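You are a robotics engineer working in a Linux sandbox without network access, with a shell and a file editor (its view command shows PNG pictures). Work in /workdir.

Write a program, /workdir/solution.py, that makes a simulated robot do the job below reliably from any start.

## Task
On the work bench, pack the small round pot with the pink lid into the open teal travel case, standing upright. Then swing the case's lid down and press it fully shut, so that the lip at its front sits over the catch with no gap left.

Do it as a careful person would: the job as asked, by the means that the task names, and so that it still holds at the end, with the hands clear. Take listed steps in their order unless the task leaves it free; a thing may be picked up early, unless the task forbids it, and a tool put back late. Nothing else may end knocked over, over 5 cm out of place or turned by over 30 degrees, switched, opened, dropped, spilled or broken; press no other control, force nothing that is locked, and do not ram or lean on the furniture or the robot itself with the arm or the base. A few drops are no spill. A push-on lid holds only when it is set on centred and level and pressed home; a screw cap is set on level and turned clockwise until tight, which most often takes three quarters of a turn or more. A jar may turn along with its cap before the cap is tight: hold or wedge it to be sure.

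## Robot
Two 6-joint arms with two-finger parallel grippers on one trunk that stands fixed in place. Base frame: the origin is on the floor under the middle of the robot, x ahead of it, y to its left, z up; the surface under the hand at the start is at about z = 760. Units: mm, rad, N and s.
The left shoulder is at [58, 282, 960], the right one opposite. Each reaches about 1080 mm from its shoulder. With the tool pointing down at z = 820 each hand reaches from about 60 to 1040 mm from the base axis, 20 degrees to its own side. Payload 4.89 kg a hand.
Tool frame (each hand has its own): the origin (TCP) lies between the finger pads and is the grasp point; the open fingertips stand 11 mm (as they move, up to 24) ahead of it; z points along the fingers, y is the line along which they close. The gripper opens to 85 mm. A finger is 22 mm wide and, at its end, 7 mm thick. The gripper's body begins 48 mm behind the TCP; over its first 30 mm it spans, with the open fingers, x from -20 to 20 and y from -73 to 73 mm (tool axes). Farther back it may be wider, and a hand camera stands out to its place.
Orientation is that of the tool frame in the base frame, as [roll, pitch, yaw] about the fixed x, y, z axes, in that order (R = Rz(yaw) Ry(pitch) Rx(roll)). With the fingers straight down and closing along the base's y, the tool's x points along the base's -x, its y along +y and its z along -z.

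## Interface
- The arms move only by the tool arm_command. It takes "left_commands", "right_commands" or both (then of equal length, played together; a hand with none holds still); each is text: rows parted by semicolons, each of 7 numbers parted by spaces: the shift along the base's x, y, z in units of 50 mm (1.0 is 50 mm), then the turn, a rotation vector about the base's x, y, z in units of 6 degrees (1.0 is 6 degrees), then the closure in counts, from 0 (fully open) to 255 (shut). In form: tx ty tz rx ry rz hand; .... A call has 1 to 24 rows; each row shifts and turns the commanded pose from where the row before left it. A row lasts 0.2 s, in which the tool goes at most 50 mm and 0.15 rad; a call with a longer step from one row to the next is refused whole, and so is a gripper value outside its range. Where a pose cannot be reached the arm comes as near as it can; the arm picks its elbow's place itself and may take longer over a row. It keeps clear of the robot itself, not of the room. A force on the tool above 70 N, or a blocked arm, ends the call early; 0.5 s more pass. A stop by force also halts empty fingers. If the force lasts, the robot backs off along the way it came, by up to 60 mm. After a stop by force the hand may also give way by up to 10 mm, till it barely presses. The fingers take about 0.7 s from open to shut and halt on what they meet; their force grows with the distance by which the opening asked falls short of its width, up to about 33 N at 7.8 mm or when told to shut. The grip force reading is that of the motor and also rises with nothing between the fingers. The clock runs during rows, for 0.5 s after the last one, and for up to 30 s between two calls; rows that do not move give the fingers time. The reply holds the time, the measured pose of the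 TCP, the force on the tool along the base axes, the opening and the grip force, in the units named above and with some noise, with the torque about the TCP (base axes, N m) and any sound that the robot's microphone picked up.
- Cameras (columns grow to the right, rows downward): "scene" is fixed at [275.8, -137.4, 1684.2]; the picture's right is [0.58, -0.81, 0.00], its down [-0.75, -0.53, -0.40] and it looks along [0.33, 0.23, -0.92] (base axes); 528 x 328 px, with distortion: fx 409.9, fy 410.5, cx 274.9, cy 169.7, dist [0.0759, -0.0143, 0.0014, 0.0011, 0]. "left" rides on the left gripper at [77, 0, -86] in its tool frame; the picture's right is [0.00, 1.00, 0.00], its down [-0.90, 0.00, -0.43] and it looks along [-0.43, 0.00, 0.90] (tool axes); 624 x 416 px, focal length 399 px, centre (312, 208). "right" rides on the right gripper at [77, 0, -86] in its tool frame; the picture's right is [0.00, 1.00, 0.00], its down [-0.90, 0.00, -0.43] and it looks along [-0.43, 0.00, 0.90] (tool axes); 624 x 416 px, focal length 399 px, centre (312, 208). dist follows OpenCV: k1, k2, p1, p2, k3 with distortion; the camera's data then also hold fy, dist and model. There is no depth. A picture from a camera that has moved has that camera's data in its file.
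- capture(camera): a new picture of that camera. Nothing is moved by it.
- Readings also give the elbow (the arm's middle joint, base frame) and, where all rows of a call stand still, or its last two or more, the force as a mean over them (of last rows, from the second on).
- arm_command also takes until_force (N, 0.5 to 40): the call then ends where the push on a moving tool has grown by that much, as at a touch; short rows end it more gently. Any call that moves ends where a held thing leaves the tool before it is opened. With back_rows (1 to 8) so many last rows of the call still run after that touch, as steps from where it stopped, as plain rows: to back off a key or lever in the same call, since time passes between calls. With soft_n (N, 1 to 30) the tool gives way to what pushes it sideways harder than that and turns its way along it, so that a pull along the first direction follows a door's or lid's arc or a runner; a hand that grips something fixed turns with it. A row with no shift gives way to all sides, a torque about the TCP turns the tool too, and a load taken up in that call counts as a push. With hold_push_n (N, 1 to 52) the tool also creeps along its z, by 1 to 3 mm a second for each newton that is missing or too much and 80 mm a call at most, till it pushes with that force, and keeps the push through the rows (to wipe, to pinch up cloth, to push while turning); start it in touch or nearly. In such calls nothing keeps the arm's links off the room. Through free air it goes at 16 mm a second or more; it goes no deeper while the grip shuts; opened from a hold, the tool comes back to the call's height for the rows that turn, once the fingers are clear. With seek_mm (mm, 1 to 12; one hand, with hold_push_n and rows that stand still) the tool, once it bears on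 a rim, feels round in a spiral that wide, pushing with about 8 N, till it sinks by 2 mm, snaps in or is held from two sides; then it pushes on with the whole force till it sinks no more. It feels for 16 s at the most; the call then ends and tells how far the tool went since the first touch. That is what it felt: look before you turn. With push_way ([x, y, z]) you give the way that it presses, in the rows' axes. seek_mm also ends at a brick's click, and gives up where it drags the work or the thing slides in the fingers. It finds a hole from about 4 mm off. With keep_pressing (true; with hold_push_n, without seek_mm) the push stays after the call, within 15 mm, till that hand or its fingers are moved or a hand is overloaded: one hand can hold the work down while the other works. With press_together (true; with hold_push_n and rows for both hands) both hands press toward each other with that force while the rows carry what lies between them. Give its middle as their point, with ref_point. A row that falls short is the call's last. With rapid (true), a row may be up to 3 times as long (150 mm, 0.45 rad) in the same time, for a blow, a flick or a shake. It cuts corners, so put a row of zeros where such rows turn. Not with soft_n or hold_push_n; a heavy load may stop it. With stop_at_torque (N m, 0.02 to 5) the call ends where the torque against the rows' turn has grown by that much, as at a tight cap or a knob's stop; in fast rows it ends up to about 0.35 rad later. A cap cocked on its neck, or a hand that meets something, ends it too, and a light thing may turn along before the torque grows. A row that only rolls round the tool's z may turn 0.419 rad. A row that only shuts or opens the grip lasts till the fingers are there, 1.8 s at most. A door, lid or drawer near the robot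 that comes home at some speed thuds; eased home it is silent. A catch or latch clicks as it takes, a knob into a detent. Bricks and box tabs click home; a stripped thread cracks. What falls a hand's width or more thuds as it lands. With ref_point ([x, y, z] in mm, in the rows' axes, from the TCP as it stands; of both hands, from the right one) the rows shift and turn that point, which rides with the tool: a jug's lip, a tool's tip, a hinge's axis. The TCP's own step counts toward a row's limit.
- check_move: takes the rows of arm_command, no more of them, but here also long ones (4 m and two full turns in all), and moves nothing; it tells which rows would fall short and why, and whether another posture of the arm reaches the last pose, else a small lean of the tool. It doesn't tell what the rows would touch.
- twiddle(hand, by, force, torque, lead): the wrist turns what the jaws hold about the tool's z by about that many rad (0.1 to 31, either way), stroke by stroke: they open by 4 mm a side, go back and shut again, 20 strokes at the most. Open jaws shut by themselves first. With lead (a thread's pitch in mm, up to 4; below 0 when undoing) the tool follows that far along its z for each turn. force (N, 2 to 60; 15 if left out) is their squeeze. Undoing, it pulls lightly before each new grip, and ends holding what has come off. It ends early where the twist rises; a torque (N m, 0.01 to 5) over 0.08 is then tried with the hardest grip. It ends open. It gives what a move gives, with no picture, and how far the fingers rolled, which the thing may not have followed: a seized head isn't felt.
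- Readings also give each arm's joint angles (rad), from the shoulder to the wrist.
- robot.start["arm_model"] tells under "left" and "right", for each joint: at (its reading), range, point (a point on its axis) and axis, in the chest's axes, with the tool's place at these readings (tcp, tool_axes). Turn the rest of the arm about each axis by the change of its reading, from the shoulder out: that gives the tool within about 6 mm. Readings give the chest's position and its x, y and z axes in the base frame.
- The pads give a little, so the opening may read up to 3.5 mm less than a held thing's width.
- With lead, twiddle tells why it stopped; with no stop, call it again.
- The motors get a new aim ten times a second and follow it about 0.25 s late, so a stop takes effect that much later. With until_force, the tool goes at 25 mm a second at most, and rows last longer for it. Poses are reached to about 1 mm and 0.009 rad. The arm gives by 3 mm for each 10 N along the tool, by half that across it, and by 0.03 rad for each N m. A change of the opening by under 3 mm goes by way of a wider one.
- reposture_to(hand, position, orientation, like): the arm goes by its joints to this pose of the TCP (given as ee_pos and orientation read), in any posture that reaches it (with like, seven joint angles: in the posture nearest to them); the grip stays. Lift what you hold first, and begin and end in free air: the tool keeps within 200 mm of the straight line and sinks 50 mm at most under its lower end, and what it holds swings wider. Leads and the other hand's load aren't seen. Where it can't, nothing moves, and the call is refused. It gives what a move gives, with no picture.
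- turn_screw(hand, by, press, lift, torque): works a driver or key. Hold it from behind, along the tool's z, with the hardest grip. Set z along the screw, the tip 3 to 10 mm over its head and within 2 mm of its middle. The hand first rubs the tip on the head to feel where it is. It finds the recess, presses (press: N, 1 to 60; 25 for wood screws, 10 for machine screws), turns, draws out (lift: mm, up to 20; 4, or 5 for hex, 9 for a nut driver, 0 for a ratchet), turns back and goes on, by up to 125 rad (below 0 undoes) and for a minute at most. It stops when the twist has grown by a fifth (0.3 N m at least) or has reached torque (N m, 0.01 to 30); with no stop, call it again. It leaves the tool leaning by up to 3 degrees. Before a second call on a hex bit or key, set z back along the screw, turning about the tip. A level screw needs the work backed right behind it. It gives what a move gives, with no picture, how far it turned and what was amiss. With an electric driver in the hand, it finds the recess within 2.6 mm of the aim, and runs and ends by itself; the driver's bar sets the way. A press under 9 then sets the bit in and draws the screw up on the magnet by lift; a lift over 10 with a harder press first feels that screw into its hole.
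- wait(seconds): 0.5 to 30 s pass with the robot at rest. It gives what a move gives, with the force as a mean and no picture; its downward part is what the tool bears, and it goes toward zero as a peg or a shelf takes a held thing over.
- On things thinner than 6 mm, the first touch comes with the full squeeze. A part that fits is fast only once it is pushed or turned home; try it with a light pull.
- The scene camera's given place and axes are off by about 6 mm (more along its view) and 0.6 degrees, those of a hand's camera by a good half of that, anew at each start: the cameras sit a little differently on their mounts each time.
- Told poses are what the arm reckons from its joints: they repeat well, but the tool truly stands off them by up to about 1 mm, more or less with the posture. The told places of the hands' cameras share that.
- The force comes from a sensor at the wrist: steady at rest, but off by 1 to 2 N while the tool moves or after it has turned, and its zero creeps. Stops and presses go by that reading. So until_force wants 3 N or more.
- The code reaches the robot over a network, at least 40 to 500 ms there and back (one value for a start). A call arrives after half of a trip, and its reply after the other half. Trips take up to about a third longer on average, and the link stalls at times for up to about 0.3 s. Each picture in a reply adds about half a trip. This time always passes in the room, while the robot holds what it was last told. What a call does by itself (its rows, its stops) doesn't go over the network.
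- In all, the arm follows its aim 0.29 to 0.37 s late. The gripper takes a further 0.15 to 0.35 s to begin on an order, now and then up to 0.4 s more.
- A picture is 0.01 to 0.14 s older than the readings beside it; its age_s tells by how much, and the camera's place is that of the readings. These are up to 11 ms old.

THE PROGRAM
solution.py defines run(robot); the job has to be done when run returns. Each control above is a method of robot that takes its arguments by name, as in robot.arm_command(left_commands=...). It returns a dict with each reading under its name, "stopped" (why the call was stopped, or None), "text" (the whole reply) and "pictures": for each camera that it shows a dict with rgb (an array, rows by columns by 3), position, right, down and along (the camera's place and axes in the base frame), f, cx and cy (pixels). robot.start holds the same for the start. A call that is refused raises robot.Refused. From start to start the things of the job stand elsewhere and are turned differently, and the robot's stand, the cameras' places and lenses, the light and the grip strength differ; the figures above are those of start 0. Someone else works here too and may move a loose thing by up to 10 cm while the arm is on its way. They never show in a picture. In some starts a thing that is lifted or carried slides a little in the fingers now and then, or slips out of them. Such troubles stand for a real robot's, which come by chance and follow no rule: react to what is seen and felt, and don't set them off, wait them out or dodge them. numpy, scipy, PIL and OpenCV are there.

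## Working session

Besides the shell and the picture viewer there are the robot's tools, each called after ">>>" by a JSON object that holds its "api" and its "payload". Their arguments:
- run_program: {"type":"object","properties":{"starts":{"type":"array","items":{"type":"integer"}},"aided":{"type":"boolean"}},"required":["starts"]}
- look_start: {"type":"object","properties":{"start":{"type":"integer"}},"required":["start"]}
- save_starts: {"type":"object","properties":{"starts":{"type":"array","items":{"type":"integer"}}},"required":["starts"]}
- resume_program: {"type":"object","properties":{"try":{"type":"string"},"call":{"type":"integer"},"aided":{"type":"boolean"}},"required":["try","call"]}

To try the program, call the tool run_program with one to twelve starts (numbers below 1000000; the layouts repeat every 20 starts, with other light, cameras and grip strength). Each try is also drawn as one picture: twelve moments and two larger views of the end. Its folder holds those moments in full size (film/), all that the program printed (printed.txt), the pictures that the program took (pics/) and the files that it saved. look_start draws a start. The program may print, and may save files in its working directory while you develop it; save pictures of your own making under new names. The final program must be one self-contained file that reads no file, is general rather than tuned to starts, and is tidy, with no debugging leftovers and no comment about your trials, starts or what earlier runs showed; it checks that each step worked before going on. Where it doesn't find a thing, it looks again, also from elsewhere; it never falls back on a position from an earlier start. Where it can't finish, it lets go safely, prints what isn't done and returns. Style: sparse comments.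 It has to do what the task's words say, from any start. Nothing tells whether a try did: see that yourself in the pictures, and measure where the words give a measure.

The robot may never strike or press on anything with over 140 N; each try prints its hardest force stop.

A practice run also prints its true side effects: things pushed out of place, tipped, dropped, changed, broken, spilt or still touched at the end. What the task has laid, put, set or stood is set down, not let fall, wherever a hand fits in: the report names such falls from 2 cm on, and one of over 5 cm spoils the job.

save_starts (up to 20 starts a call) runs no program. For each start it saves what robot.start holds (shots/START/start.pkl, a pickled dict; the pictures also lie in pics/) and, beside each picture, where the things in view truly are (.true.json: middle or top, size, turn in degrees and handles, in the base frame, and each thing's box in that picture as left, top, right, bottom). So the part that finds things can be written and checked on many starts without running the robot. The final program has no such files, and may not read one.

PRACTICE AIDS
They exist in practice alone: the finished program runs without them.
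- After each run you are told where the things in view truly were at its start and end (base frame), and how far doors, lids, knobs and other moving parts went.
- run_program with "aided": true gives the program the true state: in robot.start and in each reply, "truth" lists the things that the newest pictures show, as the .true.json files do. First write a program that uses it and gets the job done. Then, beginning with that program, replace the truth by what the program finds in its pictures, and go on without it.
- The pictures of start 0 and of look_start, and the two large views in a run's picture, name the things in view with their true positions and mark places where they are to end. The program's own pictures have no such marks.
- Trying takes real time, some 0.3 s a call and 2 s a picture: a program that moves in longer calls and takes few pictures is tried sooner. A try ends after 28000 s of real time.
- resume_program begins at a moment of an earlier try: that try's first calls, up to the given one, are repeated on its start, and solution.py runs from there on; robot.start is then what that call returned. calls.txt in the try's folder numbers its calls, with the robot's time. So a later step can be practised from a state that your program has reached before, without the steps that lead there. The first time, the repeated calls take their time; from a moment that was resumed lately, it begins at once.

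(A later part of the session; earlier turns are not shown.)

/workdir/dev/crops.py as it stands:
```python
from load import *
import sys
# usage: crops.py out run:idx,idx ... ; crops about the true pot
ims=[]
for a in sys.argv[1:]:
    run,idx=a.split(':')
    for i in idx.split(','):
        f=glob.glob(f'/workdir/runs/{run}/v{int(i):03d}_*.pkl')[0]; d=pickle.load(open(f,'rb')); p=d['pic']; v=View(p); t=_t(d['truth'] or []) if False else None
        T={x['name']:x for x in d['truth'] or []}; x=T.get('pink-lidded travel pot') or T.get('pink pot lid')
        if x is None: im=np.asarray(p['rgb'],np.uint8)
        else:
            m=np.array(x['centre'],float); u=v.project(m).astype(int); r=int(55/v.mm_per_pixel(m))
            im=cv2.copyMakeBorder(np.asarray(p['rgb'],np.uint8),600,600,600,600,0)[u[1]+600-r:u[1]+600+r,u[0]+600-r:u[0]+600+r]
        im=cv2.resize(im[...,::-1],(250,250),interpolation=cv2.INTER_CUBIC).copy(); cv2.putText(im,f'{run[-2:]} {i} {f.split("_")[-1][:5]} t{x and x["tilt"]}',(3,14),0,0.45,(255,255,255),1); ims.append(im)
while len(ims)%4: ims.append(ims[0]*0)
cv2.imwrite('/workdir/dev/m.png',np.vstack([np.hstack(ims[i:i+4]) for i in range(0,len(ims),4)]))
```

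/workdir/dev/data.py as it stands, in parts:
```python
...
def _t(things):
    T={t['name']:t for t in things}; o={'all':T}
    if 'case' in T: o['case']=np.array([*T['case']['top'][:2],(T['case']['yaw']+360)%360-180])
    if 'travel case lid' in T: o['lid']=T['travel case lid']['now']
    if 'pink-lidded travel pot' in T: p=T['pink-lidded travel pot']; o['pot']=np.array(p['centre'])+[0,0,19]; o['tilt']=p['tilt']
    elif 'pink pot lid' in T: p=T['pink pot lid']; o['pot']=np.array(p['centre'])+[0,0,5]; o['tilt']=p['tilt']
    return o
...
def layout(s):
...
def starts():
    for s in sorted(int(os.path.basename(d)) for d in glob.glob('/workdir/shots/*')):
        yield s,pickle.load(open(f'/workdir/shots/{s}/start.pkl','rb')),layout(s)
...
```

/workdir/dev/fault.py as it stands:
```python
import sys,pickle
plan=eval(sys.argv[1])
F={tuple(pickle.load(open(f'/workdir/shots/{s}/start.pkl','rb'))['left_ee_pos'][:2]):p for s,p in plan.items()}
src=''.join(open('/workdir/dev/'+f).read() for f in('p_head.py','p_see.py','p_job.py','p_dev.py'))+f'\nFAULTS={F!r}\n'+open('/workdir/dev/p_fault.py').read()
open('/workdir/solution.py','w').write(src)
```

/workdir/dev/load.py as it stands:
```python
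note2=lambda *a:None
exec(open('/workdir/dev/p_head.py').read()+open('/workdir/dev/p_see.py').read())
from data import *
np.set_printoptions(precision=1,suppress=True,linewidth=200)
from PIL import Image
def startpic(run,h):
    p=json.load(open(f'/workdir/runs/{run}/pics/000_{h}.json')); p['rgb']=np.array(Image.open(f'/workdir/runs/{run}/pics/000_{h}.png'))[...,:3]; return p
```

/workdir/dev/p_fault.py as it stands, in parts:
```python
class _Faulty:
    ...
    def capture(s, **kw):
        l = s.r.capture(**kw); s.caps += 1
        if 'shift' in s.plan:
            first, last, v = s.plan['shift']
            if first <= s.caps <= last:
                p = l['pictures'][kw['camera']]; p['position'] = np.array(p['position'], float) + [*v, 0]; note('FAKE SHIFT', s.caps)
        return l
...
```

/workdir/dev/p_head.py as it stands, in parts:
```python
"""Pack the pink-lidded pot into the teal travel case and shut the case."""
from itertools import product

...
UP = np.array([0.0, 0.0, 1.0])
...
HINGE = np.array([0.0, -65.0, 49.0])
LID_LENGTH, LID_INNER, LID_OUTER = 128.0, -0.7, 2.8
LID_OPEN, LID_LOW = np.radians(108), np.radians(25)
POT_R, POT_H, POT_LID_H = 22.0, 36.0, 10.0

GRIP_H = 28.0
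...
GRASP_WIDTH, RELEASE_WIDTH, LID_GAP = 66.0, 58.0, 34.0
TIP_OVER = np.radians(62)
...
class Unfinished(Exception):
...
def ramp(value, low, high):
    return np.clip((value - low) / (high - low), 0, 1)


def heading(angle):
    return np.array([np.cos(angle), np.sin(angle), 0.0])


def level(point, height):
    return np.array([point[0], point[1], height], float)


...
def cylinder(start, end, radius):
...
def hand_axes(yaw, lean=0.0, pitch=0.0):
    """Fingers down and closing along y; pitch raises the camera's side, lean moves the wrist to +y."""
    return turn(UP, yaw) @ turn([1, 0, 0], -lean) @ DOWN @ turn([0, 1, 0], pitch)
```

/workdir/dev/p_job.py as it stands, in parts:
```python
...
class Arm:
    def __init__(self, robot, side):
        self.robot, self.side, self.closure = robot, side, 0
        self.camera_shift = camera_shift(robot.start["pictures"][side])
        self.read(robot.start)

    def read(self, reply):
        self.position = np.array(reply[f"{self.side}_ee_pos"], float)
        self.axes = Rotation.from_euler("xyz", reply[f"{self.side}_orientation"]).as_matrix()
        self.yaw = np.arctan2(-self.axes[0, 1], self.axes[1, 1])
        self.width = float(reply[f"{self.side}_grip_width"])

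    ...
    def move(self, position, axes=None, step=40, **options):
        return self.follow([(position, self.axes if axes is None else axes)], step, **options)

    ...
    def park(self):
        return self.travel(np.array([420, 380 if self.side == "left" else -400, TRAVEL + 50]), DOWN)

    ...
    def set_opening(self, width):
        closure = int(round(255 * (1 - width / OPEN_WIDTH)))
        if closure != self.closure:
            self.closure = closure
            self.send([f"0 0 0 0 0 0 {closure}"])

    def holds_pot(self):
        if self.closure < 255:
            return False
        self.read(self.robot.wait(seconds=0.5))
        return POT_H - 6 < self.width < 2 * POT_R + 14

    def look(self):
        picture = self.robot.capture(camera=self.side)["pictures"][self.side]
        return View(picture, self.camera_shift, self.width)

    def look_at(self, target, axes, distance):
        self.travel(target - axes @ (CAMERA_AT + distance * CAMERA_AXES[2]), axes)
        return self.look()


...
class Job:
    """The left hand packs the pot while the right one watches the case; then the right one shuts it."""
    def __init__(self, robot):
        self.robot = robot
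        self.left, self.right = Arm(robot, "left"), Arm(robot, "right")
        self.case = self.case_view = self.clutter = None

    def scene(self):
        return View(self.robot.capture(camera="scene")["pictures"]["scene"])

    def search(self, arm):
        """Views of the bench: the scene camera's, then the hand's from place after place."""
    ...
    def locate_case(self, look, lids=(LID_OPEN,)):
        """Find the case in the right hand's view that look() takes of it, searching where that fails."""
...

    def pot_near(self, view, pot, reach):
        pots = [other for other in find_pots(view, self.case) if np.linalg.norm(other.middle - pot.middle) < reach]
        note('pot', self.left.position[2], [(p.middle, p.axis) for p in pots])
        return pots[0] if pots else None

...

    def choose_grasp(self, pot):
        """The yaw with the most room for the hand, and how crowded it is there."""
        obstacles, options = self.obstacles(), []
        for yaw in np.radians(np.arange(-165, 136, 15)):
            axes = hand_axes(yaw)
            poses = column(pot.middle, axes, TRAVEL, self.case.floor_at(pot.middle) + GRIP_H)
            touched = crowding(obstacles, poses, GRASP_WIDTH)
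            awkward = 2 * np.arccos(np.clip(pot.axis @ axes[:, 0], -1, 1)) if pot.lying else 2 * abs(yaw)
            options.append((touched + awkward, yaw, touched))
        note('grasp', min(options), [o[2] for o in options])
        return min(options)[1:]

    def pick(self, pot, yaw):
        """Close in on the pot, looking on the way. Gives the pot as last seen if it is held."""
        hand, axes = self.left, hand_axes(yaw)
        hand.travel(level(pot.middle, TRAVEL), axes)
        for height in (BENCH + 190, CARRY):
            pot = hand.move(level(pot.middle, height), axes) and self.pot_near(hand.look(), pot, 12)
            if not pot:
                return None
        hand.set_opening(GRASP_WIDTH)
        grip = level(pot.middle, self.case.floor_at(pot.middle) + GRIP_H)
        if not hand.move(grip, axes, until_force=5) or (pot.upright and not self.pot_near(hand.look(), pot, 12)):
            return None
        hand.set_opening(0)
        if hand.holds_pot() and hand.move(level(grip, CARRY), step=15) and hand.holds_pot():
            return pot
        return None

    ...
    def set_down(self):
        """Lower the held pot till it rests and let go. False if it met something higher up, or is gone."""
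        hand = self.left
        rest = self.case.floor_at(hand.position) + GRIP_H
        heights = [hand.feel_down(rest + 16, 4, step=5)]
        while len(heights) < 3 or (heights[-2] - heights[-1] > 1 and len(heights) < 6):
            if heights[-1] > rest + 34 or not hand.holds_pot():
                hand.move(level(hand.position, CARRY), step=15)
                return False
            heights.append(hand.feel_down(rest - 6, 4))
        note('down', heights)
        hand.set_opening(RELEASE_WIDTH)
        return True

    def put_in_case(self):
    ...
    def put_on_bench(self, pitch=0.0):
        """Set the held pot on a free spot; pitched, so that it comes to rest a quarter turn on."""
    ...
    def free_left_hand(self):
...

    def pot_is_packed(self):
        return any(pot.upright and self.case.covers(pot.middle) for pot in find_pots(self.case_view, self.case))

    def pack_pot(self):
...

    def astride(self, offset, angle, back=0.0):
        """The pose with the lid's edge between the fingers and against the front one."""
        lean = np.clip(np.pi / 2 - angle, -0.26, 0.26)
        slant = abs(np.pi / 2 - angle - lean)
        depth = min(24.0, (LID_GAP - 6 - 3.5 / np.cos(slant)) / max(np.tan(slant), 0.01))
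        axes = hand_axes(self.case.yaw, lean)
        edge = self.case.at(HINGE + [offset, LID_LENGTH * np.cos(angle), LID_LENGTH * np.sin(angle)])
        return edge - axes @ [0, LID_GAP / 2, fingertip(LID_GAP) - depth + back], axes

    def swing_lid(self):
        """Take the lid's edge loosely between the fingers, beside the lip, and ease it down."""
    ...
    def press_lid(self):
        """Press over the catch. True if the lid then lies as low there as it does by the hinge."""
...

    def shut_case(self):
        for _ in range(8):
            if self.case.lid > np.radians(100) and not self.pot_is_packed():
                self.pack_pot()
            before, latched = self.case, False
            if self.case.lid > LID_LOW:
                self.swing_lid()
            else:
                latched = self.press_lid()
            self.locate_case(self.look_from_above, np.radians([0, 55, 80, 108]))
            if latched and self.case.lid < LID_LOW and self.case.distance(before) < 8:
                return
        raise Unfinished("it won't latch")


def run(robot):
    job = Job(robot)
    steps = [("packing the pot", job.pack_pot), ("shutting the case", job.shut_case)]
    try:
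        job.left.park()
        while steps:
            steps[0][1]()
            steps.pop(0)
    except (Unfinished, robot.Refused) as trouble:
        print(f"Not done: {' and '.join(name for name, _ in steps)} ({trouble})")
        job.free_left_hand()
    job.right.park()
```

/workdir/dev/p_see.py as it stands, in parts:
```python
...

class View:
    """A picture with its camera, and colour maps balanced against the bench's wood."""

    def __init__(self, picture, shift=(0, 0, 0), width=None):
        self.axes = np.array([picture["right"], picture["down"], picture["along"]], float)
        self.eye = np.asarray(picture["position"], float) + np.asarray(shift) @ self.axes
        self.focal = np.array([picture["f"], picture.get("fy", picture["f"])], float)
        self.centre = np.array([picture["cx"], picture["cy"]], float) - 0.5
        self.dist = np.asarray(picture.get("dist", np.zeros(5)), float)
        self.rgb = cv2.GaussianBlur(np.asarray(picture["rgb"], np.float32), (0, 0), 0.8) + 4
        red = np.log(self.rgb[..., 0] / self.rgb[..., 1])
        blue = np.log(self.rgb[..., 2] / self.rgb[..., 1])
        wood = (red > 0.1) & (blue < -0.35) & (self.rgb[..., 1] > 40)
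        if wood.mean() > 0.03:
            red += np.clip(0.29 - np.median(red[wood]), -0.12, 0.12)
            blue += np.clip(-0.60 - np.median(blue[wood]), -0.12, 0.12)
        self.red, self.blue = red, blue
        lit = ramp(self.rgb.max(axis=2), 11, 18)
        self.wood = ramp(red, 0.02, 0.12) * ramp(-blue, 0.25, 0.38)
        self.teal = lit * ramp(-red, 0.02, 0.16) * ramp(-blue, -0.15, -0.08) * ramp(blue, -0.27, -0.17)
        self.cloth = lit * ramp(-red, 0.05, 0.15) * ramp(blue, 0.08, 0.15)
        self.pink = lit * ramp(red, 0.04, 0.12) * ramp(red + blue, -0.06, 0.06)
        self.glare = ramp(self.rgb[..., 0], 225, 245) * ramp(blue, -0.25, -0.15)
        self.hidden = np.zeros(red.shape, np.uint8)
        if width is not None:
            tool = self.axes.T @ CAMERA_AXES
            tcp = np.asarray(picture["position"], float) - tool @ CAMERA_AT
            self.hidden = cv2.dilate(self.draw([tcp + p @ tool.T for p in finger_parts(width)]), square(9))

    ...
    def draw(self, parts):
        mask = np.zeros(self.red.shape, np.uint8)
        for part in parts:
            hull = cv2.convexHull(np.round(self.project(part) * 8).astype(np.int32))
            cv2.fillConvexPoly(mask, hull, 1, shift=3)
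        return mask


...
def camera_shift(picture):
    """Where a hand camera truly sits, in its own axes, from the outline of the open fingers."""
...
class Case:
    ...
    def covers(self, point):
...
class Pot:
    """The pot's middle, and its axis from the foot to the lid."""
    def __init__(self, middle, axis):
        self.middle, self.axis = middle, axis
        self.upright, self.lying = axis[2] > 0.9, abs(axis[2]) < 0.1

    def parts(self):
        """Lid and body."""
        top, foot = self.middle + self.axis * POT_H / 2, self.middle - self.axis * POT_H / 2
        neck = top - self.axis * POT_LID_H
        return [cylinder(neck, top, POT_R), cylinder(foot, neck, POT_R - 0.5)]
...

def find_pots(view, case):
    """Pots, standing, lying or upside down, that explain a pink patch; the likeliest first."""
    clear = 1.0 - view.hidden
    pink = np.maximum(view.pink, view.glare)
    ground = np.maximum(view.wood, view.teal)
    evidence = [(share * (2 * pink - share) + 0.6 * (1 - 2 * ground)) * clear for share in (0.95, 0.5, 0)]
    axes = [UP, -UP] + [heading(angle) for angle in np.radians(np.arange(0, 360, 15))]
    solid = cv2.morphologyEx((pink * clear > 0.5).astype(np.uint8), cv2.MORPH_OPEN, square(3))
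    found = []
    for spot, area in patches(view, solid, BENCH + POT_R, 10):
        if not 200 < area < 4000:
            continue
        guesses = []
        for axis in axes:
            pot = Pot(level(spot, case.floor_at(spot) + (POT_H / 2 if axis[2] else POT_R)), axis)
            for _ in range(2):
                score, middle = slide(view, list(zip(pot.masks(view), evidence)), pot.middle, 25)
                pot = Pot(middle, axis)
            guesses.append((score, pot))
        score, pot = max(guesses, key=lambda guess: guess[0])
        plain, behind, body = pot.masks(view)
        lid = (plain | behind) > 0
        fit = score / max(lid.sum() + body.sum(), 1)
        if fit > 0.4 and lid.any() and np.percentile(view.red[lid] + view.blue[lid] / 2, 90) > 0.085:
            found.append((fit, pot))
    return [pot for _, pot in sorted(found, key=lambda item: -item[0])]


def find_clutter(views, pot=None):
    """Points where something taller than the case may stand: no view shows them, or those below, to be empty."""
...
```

View /workdir/dev/m.png

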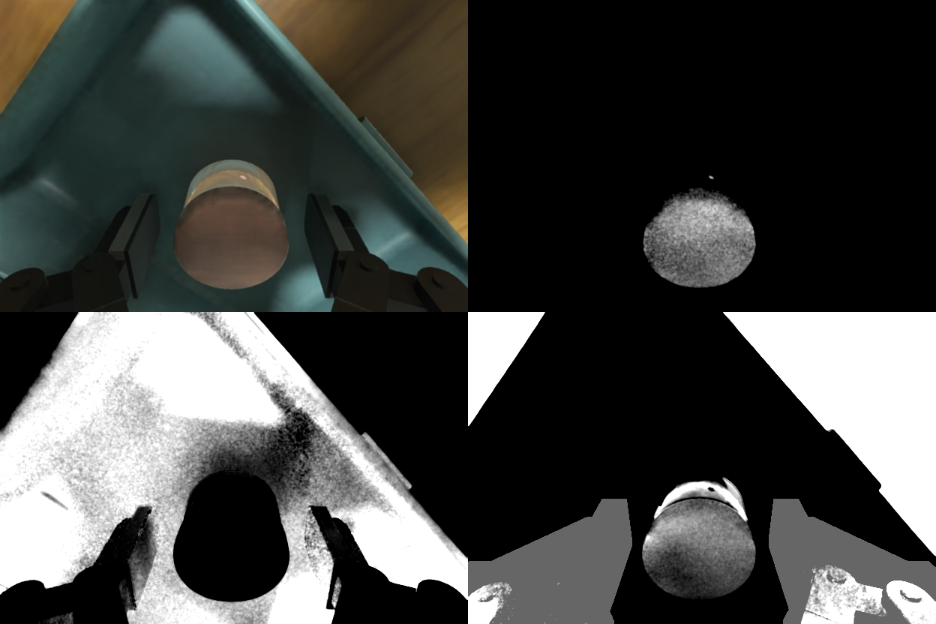

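```bash
cd /workdir/dev; cat > t_col.py <<'E'
from load import *
import sys
for run in sys.argv[1:]:
    print(run)
    for f in sorted(glob.glob(f'/workdir/runs/{run}/v*left.pkl'))[:11]:
        d=pickle.load(open(f,'rb')); p=d['pic']; v=View(p)
        T={x['name']:x for x in d['truth'] or []}; x=T.get('pink pot lid')
        rgb=v.rgb; red=np.log(rgb[...,0]/rgb[...,1]); blue=np.log(rgb[...,2]/rgb[...,1])
        wood=(red>0.1)&(blue<-0.35)&(rgb[...,1]>40); teal=(v.teal>0.9)&(rgb[...,1]>40)
        s=f"{f[-12:-9]} z{d['rest']['left_ee_pos'][2]:.0f} wood {wood.mean():.2f} {np.median(red[wood]):.2f} {np.median(blue[wood]):.2f} (q10 {np.percentile(blue[wood],10):.2f}) G{np.median(rgb[...,1][wood]):.0f}"
        if teal.sum()>50: s+=f" teal {np.median(red[teal]):.2f} {np.median(blue[teal]):.2f}"
        if x:
            c=np.array(x['centre'],float); m=v.draw([cylinder(c+[0,0,4],c+[0,0,5],15)])>0
            if m.any(): s+=f" | lid {np.median(red[m]):.2f} {np.median(blue[m]):.2f} G{np.median(rgb[...,1][m]):.0f} pink {v.pink[m].mean():.2f}"
        print(s)
E
python3 t_col.py 016_start43 016_start47 016_start46 015_start136
```

```text
016_start43
007 z1125 wood 0.72 0.28 -0.64 (q10 -0.76) G94 teal -0.34 -0.02 | lid 0.22 -0.11 G196 pink 1.00
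009 z1148 wood 0.66 0.28 -0.61 (q10 -0.72) G90 teal -0.34 -0.02 | lid 0.24 -0.11 G176 pink 0.99
012 z950 wood 0.61 0.28 -0.64 (q10 -0.75) G85 teal -0.35 -0.01 | lid 0.27 -0.19 G85 pink 1.00
014 z856 wood 0.62 0.28 -0.65 (q10 -0.82) G61 teal -0.33 -0.01 | lid 0.26 -0.18 G90 pink 1.00
017 z788 wood 0.57 0.28 -0.67 (q10 -0.87) G55 teal -0.23 -0.09 | lid 0.23 -0.18 G75 pink 0.98
038 z1129 wood 0.58 0.28 -0.63 (q10 -0.74) G87 teal -0.31 -0.04 | lid 0.24 -0.19 G73 pink 1.00
040 z1152 wood 0.58 0.27 -0.62 (q10 -0.74) G85 teal -0.32 -0.02 | lid 0.24 -0.11 G170 pink 1.00
043 z950 wood 0.43 0.28 -0.67 (q10 -0.75) G80 teal -0.30 -0.05 | lid 0.26 -0.14 G117 pink 1.00
045 z856 wood 0.32 0.27 -0.61 (q10 -0.72) G78 teal -0.33 -0.05 | lid 0.24 -0.19 G74 pink 1.00
048 z792 wood 0.20 0.22 -0.48 (q10 -0.67) G59 teal -0.37 -0.04 | lid 0.21 -0.17 G71 pink 0.45
056 z1130 wood 0.60 0.28 -0.62 (q10 -0.73) G102 teal -0.31 -0.04 | lid 0.24 -0.18 G88 pink 1.00
016_start47
007 z1125 wood 0.67 0.27 -0.62 (q10 -0.72) G95 teal -0.37 0.01 | lid 0.20 -0.08 G191 pink 0.94
009 z1147 wood 0.61 0.26 -0.59 (q10 -0.69) G105 teal -0.37 0.01 | lid 0.24 -0.14 G105 pink 0.97
012 z950 wood 0.75 0.26 -0.62 (q10 -0.73) G87 teal -0.37 0.02 | lid 0.23 -0.16 G89 pink 0.99
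014 z856 wood 0.79 0.26 -0.64 (q10 -0.75) G73 teal -0.26 -0.06 | lid 0.23 -0.16 G85 pink 0.98
021 z1126 wood 0.70 0.26 -0.62 (q10 -0.71) G98 teal -0.36 0.01 | lid 0.20 -0.08 G204 pink 0.97
023 z1147 wood 0.65 0.26 -0.59 (q10 -0.70) G86 teal -0.37 0.01 | lid 0.21 -0.08 G177 pink 0.97
026 z950 wood 0.59 0.26 -0.61 (q10 -0.71) G86 teal -0.37 0.02 | lid 0.24 -0.14 G98 pink 1.00
028 z855 wood 0.42 0.27 -0.62 (q10 -0.74) G74 teal -0.36 0.01 | lid 0.24 -0.15 G80 pink 1.00
031 z788 wood 0.46 0.26 -0.63 (q10 -0.74) G61 teal -0.19 -0.04 | lid 0.21 -0.14 G75 pink 0.98
016_start46
007 z1125 wood 0.49 0.27 -0.62 (q10 -0.71) G133 teal -0.31 -0.03 | lid 0.00 -0.09 G258 pink 0.00
009 z1149 wood 0.39 0.28 -0.62 (q10 -0.72) G118 teal -0.32 -0.03 | lid 0.15 -0.12 G222 pink 0.67
012 z950 wood 0.64 0.28 -0.65 (q10 -0.75) G119 teal -0.31 -0.02 | lid 0.27 -0.18 G120 pink 1.00
014 z856 wood 0.65 0.27 -0.64 (q10 -0.77) G69 teal -0.29 -0.06 | lid 0.27 -0.19 G107 pink 1.00
017 z788 wood 0.58 0.26 -0.60 (q10 -0.78) G61 teal -0.19 -0.06 | lid 0.24 -0.18 G86 pink 1.00
034 z1129 wood 0.53 0.27 -0.62 (q10 -0.71) G150 teal -0.32 -0.02 | lid 0.09 -0.15 G174 pink 0.09
036 z1152 wood 0.43 0.29 -0.64 (q10 -0.74) G107 teal -0.31 -0.02 | lid 0.24 -0.15 G135 pink 0.50
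039 z950 wood 0.52 0.29 -0.66 (q10 -0.77) G125 teal -0.30 -0.03 | lid 0.27 -0.18 G146 pink 0.73
041 z855 wood 0.61 0.28 -0.68 (q10 -0.78) G125 | lid 0.30 -0.20 G142 pink 0.86
063 z1125 wood 0.58 0.28 -0.63 (q10 -0.73) G139 teal -0.33 -0.03 | lid -0.00 -0.06 G258 pink 0.00
065 z1148 wood 0.56 0.28 -0.60 (q10 -0.72) G126 teal -0.31 -0.02 | lid -0.00 -0.00 G258 pink 0.00
015_start136
007 z1126 wood 0.55 0.14 -0.54 (q10 -0.63) G75 teal -0.51 0.09 | lid 0.11 -0.01 G145 pink 1.00
009 z1147 wood 0.47 0.14 -0.52 (q10 -0.61) G76 teal -0.50 0.09 | lid 0.09 -0.00 G177 pink 0.97
012 z950 wood 0.38 0.13 -0.52 (q10 -0.61) G74 teal -0.51 0.11 | lid 0.10 -0.06 G72 pink 1.00
014 z856 wood 0.35 0.13 -0.54 (q10 -0.63) G71 teal -0.50 0.10 | lid 0.10 -0.06 G76 pink 1.00
017 z788 wood 0.31 0.15 -0.55 (q10 -0.64) G77 teal -0.39 0.03 | lid 0.07 -0.05 G65 pink 1.00
```

```bash
cd /workdir/dev; for i in 7 9 34 36 63 65; do python3 t_dbg.py 016_start46 $i | grep -v patch; done; python3 crops.py 016_start46:5,7,9,12,32,34,36,39,41,61,63,65; grep -v capture ../runs/016_start46/log.txt | sed 's/ case \[.*//' | cut -c1-150 | sed -n '22,150p' | grep -E '#|STOP|\| pot' 
```

```text
[297.7  98.6 782. ] 1549.877556556365 [293.6  98.5 778. ] [0. 0. 1.] 1.138633674971749 0.12241291
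[296.1  97.7 782. ] 1642.6981018522556 [294.9  97.7 778. ] [0. 0. 1.] 1.429874608584261 0.21006083
[299.5 172.  782. ] 458.04563181942353 [299.5 158.8 782. ] [0. 1. 0.] 0.6594970386880668 0.18364799
[299.8 171.4 782. ] 562.2438545126433 [299.8 158.1 782. ] [0. 1. 0.] 0.788061318277311 0.21734872
[407.3  99.3 782. ] 1558.4520145995357 [403.3  99.2 778. ] [0. 0. 1.] 1.1628913879394531 0.11966947
[570.6 477.3 782. ] 1285.6644445638826 [565.3 468.7 778. ] [0. 0. 1.] 0.8027620230460707 0.039445415
[734.5 275.7 782. ] 940.4898462138033 [757.4 278.6 778. ] [-0. -0. -1.] 0.6505101841031424 0.022796268
[297.5 153.9 782. ] 2217.9220422701487 [288.3 139.8 778. ] [-0. -0. -1.] 0.9414548588370135 0.012170133
[405.6  99.3 782. ] 1507.43379396637 [404.4  99.3 778. ] [0. 0. 1.] 1.3171897894351252 0.043124724
[562.1 472.8 782. ] 948.4057705300728 [564.7 473.  778. ] [0. 0. 1.] 0.8167938645703403 0.018068334
21 [30.4] l [294.1, 98.5, 856.2] F[0.0, -0.5, -0.3] w44.2 | pot [295.0, 106.0, 848.0] 42
22 [31.7] l [294.0, 98.5, 856.2] F[-0.2, -0.3, 0.0] w65.6 | pot [296.0, 159.0, 782.0] 87
23 [33.7] l [293.2, 98.9, 875.9] F[0.0, -0.1, 0.0] w65.6 | pot [300.0, 160.0, 781.0] 89
      #
      # pot 1129.10 (([299.5, 158.8, 782.0], [0.0, 1.0, 0.0]))
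      # pot 1152.10 (([299.8, 158.1, 782.0], [0.0, 1.0, 0.0]))
      # grasp (0.00, -1.57, 0) (0, 0, 0, 0, 0, 0, 0, 0, 0, 0, 0, 0, 0, 0, 0, 0, 0, 0, 0, 0, 0)
      # pot 950.10 (([299.6, 159.5, 782.0], [0.0, 1.0, 0.0]))
      # pot 855.40 (([299.9, 159.5, 782.0], [0.0, 1.0, 0.0]))
44 [65.6] l [300.0, 159.3, 787.5] F[0.1, -0.1, 0.3] w42.9 | pot [300.0, 160.0, 781.0] 88
46 [68.4] l [299.8, 159.5, 856.3] F[-0.1, 0.2, -1.0] w42.9 | pot [300.0, 160.0, 850.0] 88
      # carry (0, 1, 20, 2, 3, 22, 4, 5, 24, 6, 7, 26, 8, 9, 28, 10, 11, 30, 12, 13, 32, 14, 15, 34, 16, 17, 36)
48 [75.2] l [378.6, 113.6, 855.7] F[-2.5, -3.8, -2.2] w42.9 | pot [378.0, 113.0, 850.0] 89
49 [79.9] l [409.0, 95.3, 856.5] F[-1.2, -3.9, -3.3] w42.9 | pot [409.0, 90.0, 854.0] 27
50 [82.9] l [409.2, 94.9, 803.4] F[-0.2, 0.2, 0.2] w42.9 uf4 | pot [409.0, 89.0, 801.0] 27
52 [86.9] l [409.5, 95.6, 785.8] F[0.0, -0.4, 1.6] w42.9 uf4 STOP stopped in row 11 (left hand): | pot [409.0, 90.0, 783.0] 27
54 [89.1] l [409.4, 95.7, 785.9] F[0.1, -0.2, 2.2] w42.9 uf4 STOP stopped in row 2 (left hand): 
      # down (803.40, 785.80, 785.90)
55 [90.5] l [409.4, 95.7, 785.9] F[0.3, 0.4, -0.1] w57.6 | pot [404.0, 101.0, 777.0] 0
      #
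      # pot 1125.30 (([403.3, 99.2, 778.0], [0.0, 0.0, 1.0]))
      # pot 1147.80 ()
      # pot 1125.20 (([403.0, 99.0, 778.0], [0.0, 0.0, 1.0]))
      # pot 1147.50 ()
      # pot 1129.90 (([633.0, 456.2, 782.0], [1.0, 0.3, 0.0]))
      # pot 1152.20 ()
      # pot 1125.10 (([403.5, 99.2, 778.0], [0.0, 0.0, 1.0]))
      # pot 1148.10 ()
      # pot 1124.20 (([403.1, 99.1, 778.0], [0.0, 0.0, 1.0]))
      # pot 1148.50 ()
      # pot 1126.00 (([403.2, 99.2, 778.0], [0.0, 0.0, 1.0]))
      # pot 1147.40 ()
      # pot 1125.30 (([403.2, 99.4, 778.0], [0.0, 0.0, 1.0]))
      # pot 1147.80 (([405.0, 98.3, 778.0], [0.0, 0.0, 1.0]))
      # grasp (0.00, 0.00, 0) (0, 0, 0, 0, 0, 0, 0, 0, 0, 0, 0, 0, 0, 0, 0, 0, 0, 0, 0, 0, 0)
      # pot 949.80 (([404.2, 99.2, 778.0], [0.0, 0.0, 1.0]))
      # pot 855.60 (([404.0, 99.8, 778.0], [0.0, 0.0, 1.0]))
      # pot 788.80 (([402.5, 100.5, 778.0], [0.0, 0.0, 1.0]))
110 [167.3] l [404.1, 100.0, 788.9] F[-0.2, 0.2, -0.1] w43.2 | pot [404.0, 100.0, 777.0] 0
112 [170.1] l [403.6, 100.0, 855.3] F[-0.2, 0.1, -0.9] w43.2 | pot [404.0, 100.0, 843.0] 0
      # stayed? [341.45, -93.91, -0.14, 1.89]
      # carry (0, 1, 20, 2, 3, 22, 4, 5, 24, 8, 9, 28, 16, 17, 36)
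115 [174.2] l [372.5, 2.4, 856.2] F[0.7, 1.8, 0.4] w43.2 | pot [373.0, 2.0, 844.0] 0
      # stayed? [341.4, -93.87, -0.13, 1.89]
117 [177.3] l [341.9, -95.0, 856.2] F[1.1, 3.9, 1.1] w43.2 | pot [342.0, -95.0, 844.0] 0
      # stayed? [342.31, -93.57, -0.15, 1.9]
119 [180.6] l [341.3, -95.2, 808.2] F[0.2, -0.4, 0.0] w43.2 uf4 | pot [342.0, -96.0, 796.0] 0
120 [181.6] l [341.3, -95.1, 808.2] F[-0.1, -0.6, 0.3] w43.2 | pot [341.0, -96.0, 796.0] 0
121 [184.5] l [341.6, -95.5, 792.9] F[0.0, -0.1, 0.9] w43.2 uf4 STOP stopped in row 11 (left hand): | pot [342.0, -96.0, 781.0] 0
123 [186.7] l [341.7, -95.6, 792.9] F[0.1, -0.3, 1.0] w43.2 uf4 STOP stopped in row 3 (left hand): 
      # down (808.20, 792.90, 792.90)
      #
      # swing -45 (0, 0, 0, 0)
      # stayed? [342.85, -93.53, -0.13, 1.9]
134 [212.9] r [304.6, -40.1, 849.5] F[0.5, 0.7, 0.2] w33.9 | pot [342.0, -96.0, 781.0] 0
135 [214.5] r [305.5, -30.9, 853.3] F[-0.4, 0.2, -0.1] w33.9 | pot [342.0, -96.0, 781.0] 0
      #
143 [229.0] r [350.4, -45.3, 836.7] F[-0.1, 0.0, -0.2] w0.0 uf15 STOP stopped in row 16 (right hand) HEARD thud | pot [342.0, -96.0, 781.0] 0
147 [234.8] r [350.5, -44.3, 836.9] F[0.3, 0.2, 0.8] w0.0 uf3 STOP stopped in row 12 (right hand)
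```

View /workdir/dev/m.png

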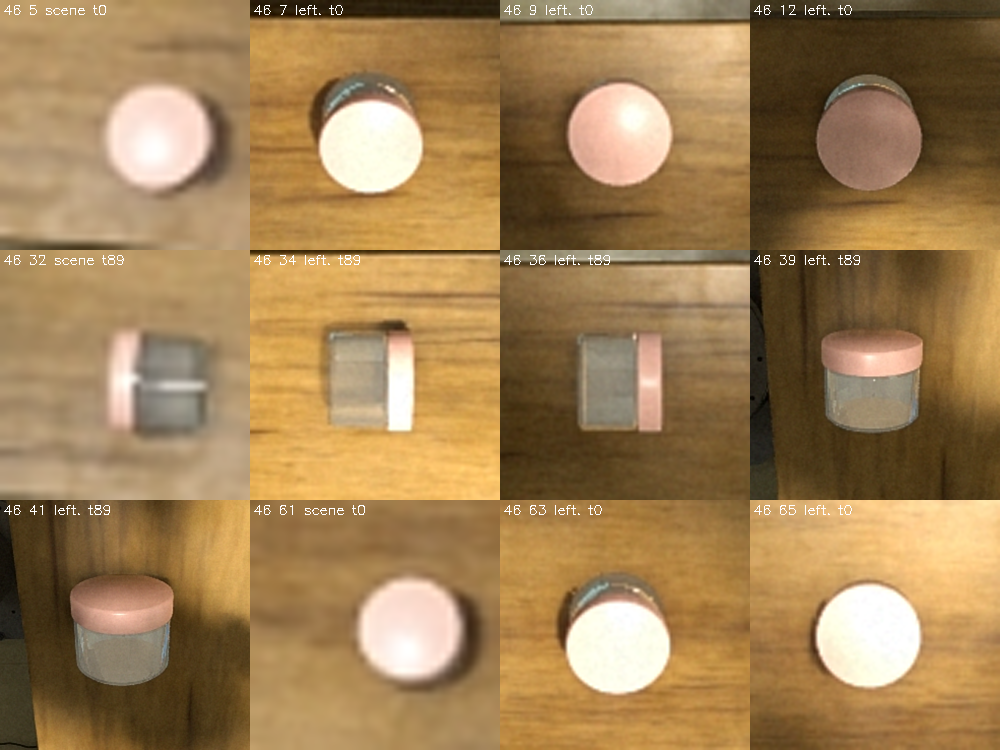

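```bash
cd /workdir/dev; cat > t_cast.py <<'E'
from load import *
def lc(p):
    rgb = cv2.GaussianBlur(np.asarray(p["rgb"], np.float32), (0, 0), 0.8) + 4
    return rgb, np.log(rgb[..., 0] / rgb[..., 1]), np.log(rgb[..., 2] / rgb[..., 1])
def cast(p,k):
    rgb,r,b=lc(p); w=((r>0.1)&(b<-0.35) if k==0 else (r-b>0.5))&(rgb[...,1]>40)
    return np.array([w.mean(),np.median(r[w]),np.median(b[w])])
np.set_printoptions(precision=2)
for k in (0,1):
  for h in('scene','left','right'):
    A=np.array([cast(d['pictures'][h],k) for s,d,T in starts()]); print(k,h,A.min(0),np.median(A,0),A.max(0))
  D={'left':[],'right':[]}
  for r in sorted(glob.glob('/workdir/runs/01[0156]_*')):
    run=os.path.basename(r)
    for h in D:
        f=sorted(glob.glob(r+f'/v*{h}.pkl'))[0]
        D[h].append(cast(startpic(run,h),k)-cast(pickle.load(open(f,'rb'))['pic'],k))
  for h in D: A=np.array(D[h]); print(' start - first wide view',h,A.mean(0),A.std(0),np.abs(A).max(0))
E
python3 t_cast.py
```

```text
0 scene [ 0.22  0.17 -0.65] [ 0.4   0.27 -0.58] [ 0.64  0.42 -0.5 ]
0 left [ 0.54  0.18 -0.68] [ 0.64  0.28 -0.6 ] [ 0.75  0.37 -0.49]
0 right [ 0.22  0.12 -0.68] [ 0.4   0.27 -0.59] [ 0.57  0.35 -0.5 ]
 start - first wide view left [ 0.03 -0.   -0.01] [0.08 0.   0.01] [0.24 0.01 0.02]
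 start - first wide view right [-0.03  0.01 -0.03] [0.07 0.   0.01] [0.19 0.01 0.05]
1 scene [ 0.22  0.17 -0.65] [ 0.41  0.27 -0.57] [ 0.68  0.41 -0.49]
1 left [ 0.56  0.18 -0.68] [ 0.65  0.27 -0.6 ] [ 0.76  0.37 -0.49]
1 right [ 0.23  0.11 -0.68] [ 0.4   0.26 -0.59] [ 0.57  0.35 -0.5 ]
 start - first wide view left [ 0.03 -0.   -0.01] [0.08 0.   0.01] [0.25 0.01 0.02]
 start - first wide view right [-0.05  0.01 -0.03] [0.07 0.   0.01] [0.2  0.01 0.06]
```

```bash
cd /workdir/dev; python3 - <<'E'
def sub(f,a,b):
    s=open(f).read(); assert s.count(a)==1,(f,a,s.count(a)); open(f,'w').write(s.replace(a,b))
sub('p_see.py','''class View:
    """A picture with its camera, and colour maps balanced against the bench's wood."""

    def __init__(self, picture, shift=(0, 0, 0), width=None):
''','''def colours(picture):
    """The smoothed picture, and the logarithms of its red and blue over its green."""
    rgb = cv2.GaussianBlur(np.asarray(picture["rgb"], np.float32), (0, 0), 0.8) + 4
    return rgb, np.log(rgb[..., 0] / rgb[..., 1]), np.log(rgb[..., 2] / rgb[..., 1])


def colour_cast(picture):
    """The camera's excess of red and blue, judged by the bench's wood."""
    rgb, red, blue = colours(picture)
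    wood = (red - blue > 0.5) & (rgb[..., 1] > 40)
    if wood.mean() < 0.03:
        return np.zeros(2)
    return np.clip([np.median(red[wood]) - 0.29, np.median(blue[wood]) + 0.60], -0.18, 0.18)


class View:
    """A picture with its camera and its colour maps. The fingers, at that width, are marked as hiding it."""

    def __init__(self, picture, cast, shift=(0, 0, 0), width=None):
''')
sub('p_see.py','''        self.rgb = cv2.GaussianBlur(np.asarray(picture["rgb"], np.float32), (0, 0), 0.8) + 4
        red = np.log(self.rgb[..., 0] / self.rgb[..., 1])
        blue = np.log(self.rgb[..., 2] / self.rgb[..., 1])
        wood = (red > 0.1) & (blue < -0.35) & (self.rgb[..., 1] > 40)
        if wood.mean() > 0.03:
            red += np.clip(0.29 - np.median(red[wood]), -0.12, 0.12)
            blue += np.clip(-0.60 - np.median(blue[wood]), -0.12, 0.12)
        self.red, self.blue = red, blue
        lit = ramp(self.rgb.max(axis=2), 11, 18)
''','''        rgb, red, blue = colours(picture)
        red, blue = red - cast[0], blue - cast[1]
        lit = ramp(rgb.max(axis=2), 11, 18)
''')
sub('p_see.py','''        self.glare = ramp(self.rgb[..., 0], 225, 245) * ramp(blue, -0.25, -0.15)
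''','''        self.pinkness = red + blue / 2
        self.glare = ramp(rgb[..., 0], 225, 245) * ramp(blue, -0.25, -0.15)
''')
sub('p_see.py','mask = np.zeros(self.red.shape, np.uint8)','mask = np.zeros(self.wood.shape, np.uint8)')
sub('p_see.py','''        self.upright, self.lying = axis[2] > 0.9, abs(axis[2]) < 0.1
''','''        self.upright, self.lying = axis[2] > 0.9, abs(axis[2]) < 0.1
        self.fit, self.pink = 0.0, False

    def distance(self, other):
        return np.linalg.norm(self.middle - other.middle)
''')
sub('p_see.py','''def find_pots(view, case):
    """Pots, standing, lying or upside down, that explain a pink patch; the likeliest first."""
''','''POT_AXES = [UP, -UP] + [heading(angle) for angle in np.radians(np.arange(0, 360, 15))]


def find_pots(view, case, axes=POT_AXES):
    """Pots along one of the axes that explain a pink or overexposed patch; the likeliest first."""
''')
sub('p_see.py','''    axes = [UP, -UP] + [heading(angle) for angle in np.radians(np.arange(0, 360, 15))]
    solid''','''    solid''')
sub('p_see.py','''        fit = score / max(lid.sum() + body.sum(), 1)
        if fit > 0.4 and lid.any() and np.percentile(view.red[lid] + view.blue[lid] / 2, 90) > 0.085:
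            found.append((fit, pot))
    return [pot for _, pot in sorted(found, key=lambda item: -item[0])]
''','''        pot.fit = score / max(lid.sum() + body.sum(), 1)
        if pot.fit > 0.4 and lid.any():
            pot.pink = np.percentile(view.pinkness[lid], 90) > 0.085
            if pot.pink or view.glare[lid].mean() > 0.3:
                found.append(pot)
    return sorted(found, key=lambda pot: -pot.fit)
''')
sub('p_job.py','''        self.camera_shift = camera_shift(robot.start["pictures"][side])
''','''        picture = robot.start["pictures"][side]
        self.cast, self.camera_shift = colour_cast(picture), camera_shift(picture)
''')
sub('p_job.py','View(picture, self.camera_shift, self.width)','View(picture, self.cast, self.camera_shift, self.width)')
sub('p_job.py','''        return View(self.robot.capture(camera="scene")["pictures"]["scene"])
''','''        picture = self.robot.capture(camera="scene")["pictures"]["scene"]
        return View(picture, colour_cast(picture))
''')
s=open('p_job.py').read()
a=s.index('    def pot_near('); b=s.index('    def choose_grasp(')
s=s[:a]+'''    def pot_near(self, view, pot, reach, axes):
        pots = [other for other in find_pots(view, self.case, axes) if pot.distance(other) < reach]
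        note('pot', self.left.position[2], [(p.middle, p.axis, p.fit, p.pink) for p in pots])
        return min(pots, key=lambda other: pot.distance(other) - 100 * other.fit, default=None)

    def pot_still_there(self, pot):
        return self.pot_near(self.left.look(), pot, 12, [axis for axis in POT_AXES if axis @ pot.axis > 0.8])

    def confirm_pot(self, pot):
        """Look from aslant and from above: only the true way up puts the pot at one place in both views."""
        views = []
        for pitch in (0.0, 0.3):
            views.append(self.left.look_at(pot.middle, hand_axes(0, pitch=pitch), 480))
            pot = self.pot_near(views[-1], pot, 130, POT_AXES)
            if pot is None:
                return None
        best, least = None, 8.0
        for axis in [pot.axis] if pot.lying else [UP, -UP]:
            aslant, above = (self.pot_near(view, pot, 30, [axis]) for view in views)
            if aslant and above and aslant.distance(above) < least:
                best, least = above, aslant.distance(above)
        self.clutter = find_clutter([self.case_view, *views], pot)
        return best

    def locate_pot(self):
        """Look where the pot was last set down, then all over."""
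        seen = (pot for view in self.search(self.left) for pot in find_pots(view, self.case) if pot.pink)
        for candidate in chain([self.set_at] if self.set_at else [], seen):
            pot = self.confirm_pot(candidate)
            if pot is not None:
                return pot
        raise Unfinished("the pot can't be found")

'''+s[b:]
open('p_job.py','w').write(s)
sub('p_head.py','from itertools import product','from itertools import chain, product')
sub('load.py',"from data import *","from data import *\n_V=View\ndef HV(pic,start,w=85): return _V(pic,colour_cast(start),camera_shift(start),w)\ndef SV(pic): return _V(pic,colour_cast(pic))")
E
cat > t_pair.py <<'E'
from load import *
import sys
note=lambda *a:None
exec(open('/workdir/dev/p_job.py').read())
for a in sys.argv[1:]:
    run,idx=a.split(':'); T=layout(int(run.split('start')[1])); st=startpic(run,'left')
    j=Job.__new__(Job); j.case=Case(*T['case'][:2],np.radians(T['case'][2]),LID_OPEN); j.left=Job.__new__(Job); j.left.position=np.zeros(3)
    for i in idx.split(','):
        D=[pickle.load(open(f'/workdir/runs/{run}/v{int(i)+k:03d}_left.pkl','rb')) for k in (0,2)]
        vs=[HV(d['pic'],st) for d in D]; t=_t(D[0]['truth']) if False else None
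        x={x['name']:x for x in D[0]['truth']}; x=x.get('pink-lidded travel pot') or x['pink pot lid']
        pot=Pot(np.array(x['centre']),UP); pot=j.pot_near(vs[0],pot,130,POT_AXES); p0=pot; pot=j.pot_near(vs[1],pot,130,POT_AXES)
        s=f"{run[-2:]} {i} tilt {x['tilt']} free: {p0.axis[2]:.0f} {pot.axis[2]:.0f} pink {p0.pink} {pot.pink}|"
        for axis in [pot.axis] if pot.lying else [UP,-UP]:
            A,B=(j.pot_near(v,pot,30,[axis]) for v in vs)
            s+=f" {axis[2]:.0f}: "+(f"gap {A.distance(B):.1f} fit {A.fit:.2f} {B.fit:.2f} err {(B.middle-x['centre'])[:2]}" if A and B else f"{A is not None} {B is not None}")
        print(s)
E
python3 t_pair.py 016_start40:7,36,40,46 016_start42:7,36,46 016_start43:7,38,56 016_start46:7,34,63 015_start136:7 015_start140:7 016_start47:21
```

```text
40 7 tilt 0 free: 1 1 pink True True| 1: gap 0.2 fit 1.35 1.55 err [0.5 0.6] -1: gap 9.4 fit 0.94 1.24 err [1.7 0.6]
40 36 tilt 180 free: -1 1 pink True True| 1: gap 3.9 fit 0.87 1.32 err [-3.3  0.7] -1: gap 2.8 fit 0.96 1.19 err [-1.   0.7]
40 40 tilt 180 free: -1 1 pink True True| 1: gap 4.2 fit 0.89 1.31 err [-3.5  0.6] -1: gap 2.6 fit 0.97 1.19 err [-1.2  0.6]
40 46 tilt 180 free: -1 1 pink True True| 1: gap 4.2 fit 0.90 1.31 err [-3.3  0.7] -1: gap 2.6 fit 0.98 1.19 err [-0.9  0.7]
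42 7 tilt 0 free: 1 1 pink True True| 1: gap 0.4 fit 1.28 1.51 err [1.4 0.7] -1: gap 8.2 fit 0.90 1.20 err [3.8 0.7]
42 36 tilt 180 free: -1 1 pink True True| 1: gap 5.0 fit 0.82 1.13 err [-2.1  2.3] -1: gap 4.0 fit 0.90 1.08 err [-0.9  2.3]
42 46 tilt 180 free: -1 1 pink True True| 1: gap 5.2 fit 0.81 1.15 err [-1.8  2.4] -1: gap 3.6 fit 0.92 1.09 err [-0.6  2.4]
43 7 tilt 0 free: 1 1 pink True True| 1: gap 0.5 fit 1.23 1.49 err [-0.2 -0. ] -1: gap 8.0 fit 0.88 1.19 err [ 2.3 -0.1]
43 38 tilt 0 free: 1 1 pink True True| 1: gap 1.5 fit 1.07 1.40 err [ 0.7 -0.8] -1: gap 7.3 fit 0.78 1.18 err [ 3.1 -0.8]
43 56 tilt 0 free: 1 1 pink True True| 1: gap 1.8 fit 1.07 1.39 err [ 0.7 -0.7] -1: gap 8.4 fit 0.79 1.18 err [ 3.2 -0.7]
46 7 tilt 0 free: 1 1 pink True True| 1: gap 1.3 fit 1.15 1.48 err [-0.2 -2.1] -1: gap 9.8 fit 0.88 1.19 err [ 1.  -2.1]
46 34 tilt 89 free: 0 0 pink True True| 0: gap 0.8 fit 0.68 0.78 err [-0.1 -1.9]
46 63 tilt 0 free: 1 1 pink True False| 1: gap 0.9 fit 1.17 1.39 err [ 0.2 -2. ] -1: gap 7.5 fit 0.90 1.17 err [ 2.7 -2. ]
36 7 tilt 0 free: 1 1 pink True True| 1: gap 0.7 fit 1.28 1.54 err [-0.9 -2.7] -1: gap 8.1 fit 0.91 1.22 err [ 1.6 -2.7]
40 7 tilt 0 free: 1 1 pink True True| 1: gap 0.2 fit 1.33 1.53 err [-0.4 -2.1] -1: gap 9.7 fit 0.92 1.22 err [ 0.8 -2.1]
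47 21 tilt 0 free: 1 1 pink True True| 1: gap 1.3 fit 1.29 1.50 err [-3.5 -1.5] -1: gap 8.5 fit 0.92 1.21 err [-2.3 -1.5]
```

```bash
cd /workdir/dev; python3 - <<'E'
def sub(f,a,b):
    s=open(f).read(); assert s.count(a)==1,(f,a,s.count(a)); open(f,'w').write(s.replace(a,b))
def span(f,a,b,new):
    s=open(f).read(); i=s.index(a); j=s.index(b,i); open(f,'w').write(s[:i]+new+s[j:])
span('p_job.py','    def confirm_pot(','    def locate_pot(','''    def confirm_pot(self, pot):
        """Look from aslant and from above; the two views tell which way up it is, and what stands around."""
        views = []
        for pitch in (0.0, 0.3):
            views.append(self.left.look_at(pot.middle, hand_axes(0, pitch=pitch), 480))
            pot = self.pot_near(views[-1], pot, 130, POT_AXES)
            if pot is None:
                return None
        self.clutter = find_clutter([self.case_view, *views], pot)
        misfits = {}
        for axis in [pot.axis] if pot.lying else [UP, -UP]:
            aslant, above = (self.pot_near(view, pot, 30, [axis]) for view in views)
            if aslant and above and aslant.distance(above) < 10:
                misfits[above] = aslant.distance(above) - 25 * aslant.fit + 5 * above.upright
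        note('misfits', [(p.axis, m) for p, m in misfits.items()])
        return min(misfits, key=misfits.get, default=None)

''')
sub('p_job.py','self.case = self.case_view = self.clutter = None','self.case = self.case_view = self.clutter = self.set_at = None')
sub('p_job.py','''            pot = hand.move(level(pot.middle, height), axes) and self.pot_near(hand.look(), pot, 12)
''','''            pot = hand.move(level(pot.middle, height), axes) and self.pot_still_there(pot)
''')
sub('p_job.py','(pot.upright and not self.pot_near(hand.look(), pot, 12))','(pot.upright and not self.pot_still_there(pot))')
sub('p_job.py','''        hand.set_opening(0)
        if hand.holds_pot() and''','''        self.set_at = None
        hand.set_opening(0)
        if hand.holds_pot() and''')
sub('p_job.py','''        note('down', heights)
        hand.set_opening(RELEASE_WIDTH)
''','''        note('down', heights)
        hand.set_opening(RELEASE_WIDTH)
        self.set_at = Pot(level(hand.position, rest - GRIP_H + POT_H / 2), UP)
''')
span('p_job.py','    def pot_is_packed(','    def astride(','''    def pack_pot(self, settled=False):
        """Go on till the pot is seen standing in the case. One that fell in is set down afresh."""
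        for _ in range(12):
            self.locate_case(self.look_from_behind)
            pot = self.locate_pot()
            yaw, touched = self.choose_grasp(pot)
            inside = pot.upright and self.case.covers(pot.middle)
            if inside and (settled or touched):
                self.left.park()
                return
            pot, settled = self.pick(pot, yaw), inside
            if pot and pot.upright:
                settled = self.put_in_case()
            elif pot:
                can_tip = not pot.lying or pot.axis @ self.left.axes[:, 0] > 0.8
                self.put_on_bench(TIP_OVER * can_tip)
            self.free_left_hand()
        raise Unfinished("it won't stand in the case")

''')
span('p_job.py','    def shut_case(','def run(','''    def shut_case(self):
        packed_in, latched = self.case, False
        for _ in range(9):
            before = self.case
            self.locate_case(self.look_from_above, np.radians([0, 55, 80, 108]))
            if self.case.lid < np.radians(25):
                if latched and self.case.distance(before) < 8:
                    return
                latched = self.press_lid()
            elif self.case.lid > np.radians(100) and self.case.distance(packed_in) > 15:
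                self.pack_pot(settled=True)
                packed_in = self.case
            else:
                latched = False
                self.swing_lid()
        raise Unfinished("it won't latch")


''')
sub('p_head.py','''LID_LENGTH, LID_INNER, LID_OUTER = 128.0, -0.7, 2.8
LID_OPEN, LID_LOW = np.radians(108), np.radians(25)
''','''LID_LENGTH, LID_INNER, LID_OUTER, LID_OPEN = 128.0, -0.7, 2.8, np.radians(108)
''')
E
python3 fault.py "{40:{1:(1,None)}, 42:{2:(1,None)}, 43:{3:(1,None)}, 46:{1:(1,(0,0,0,2*0.7,0,0))}}"
```

```text
(no output)
```

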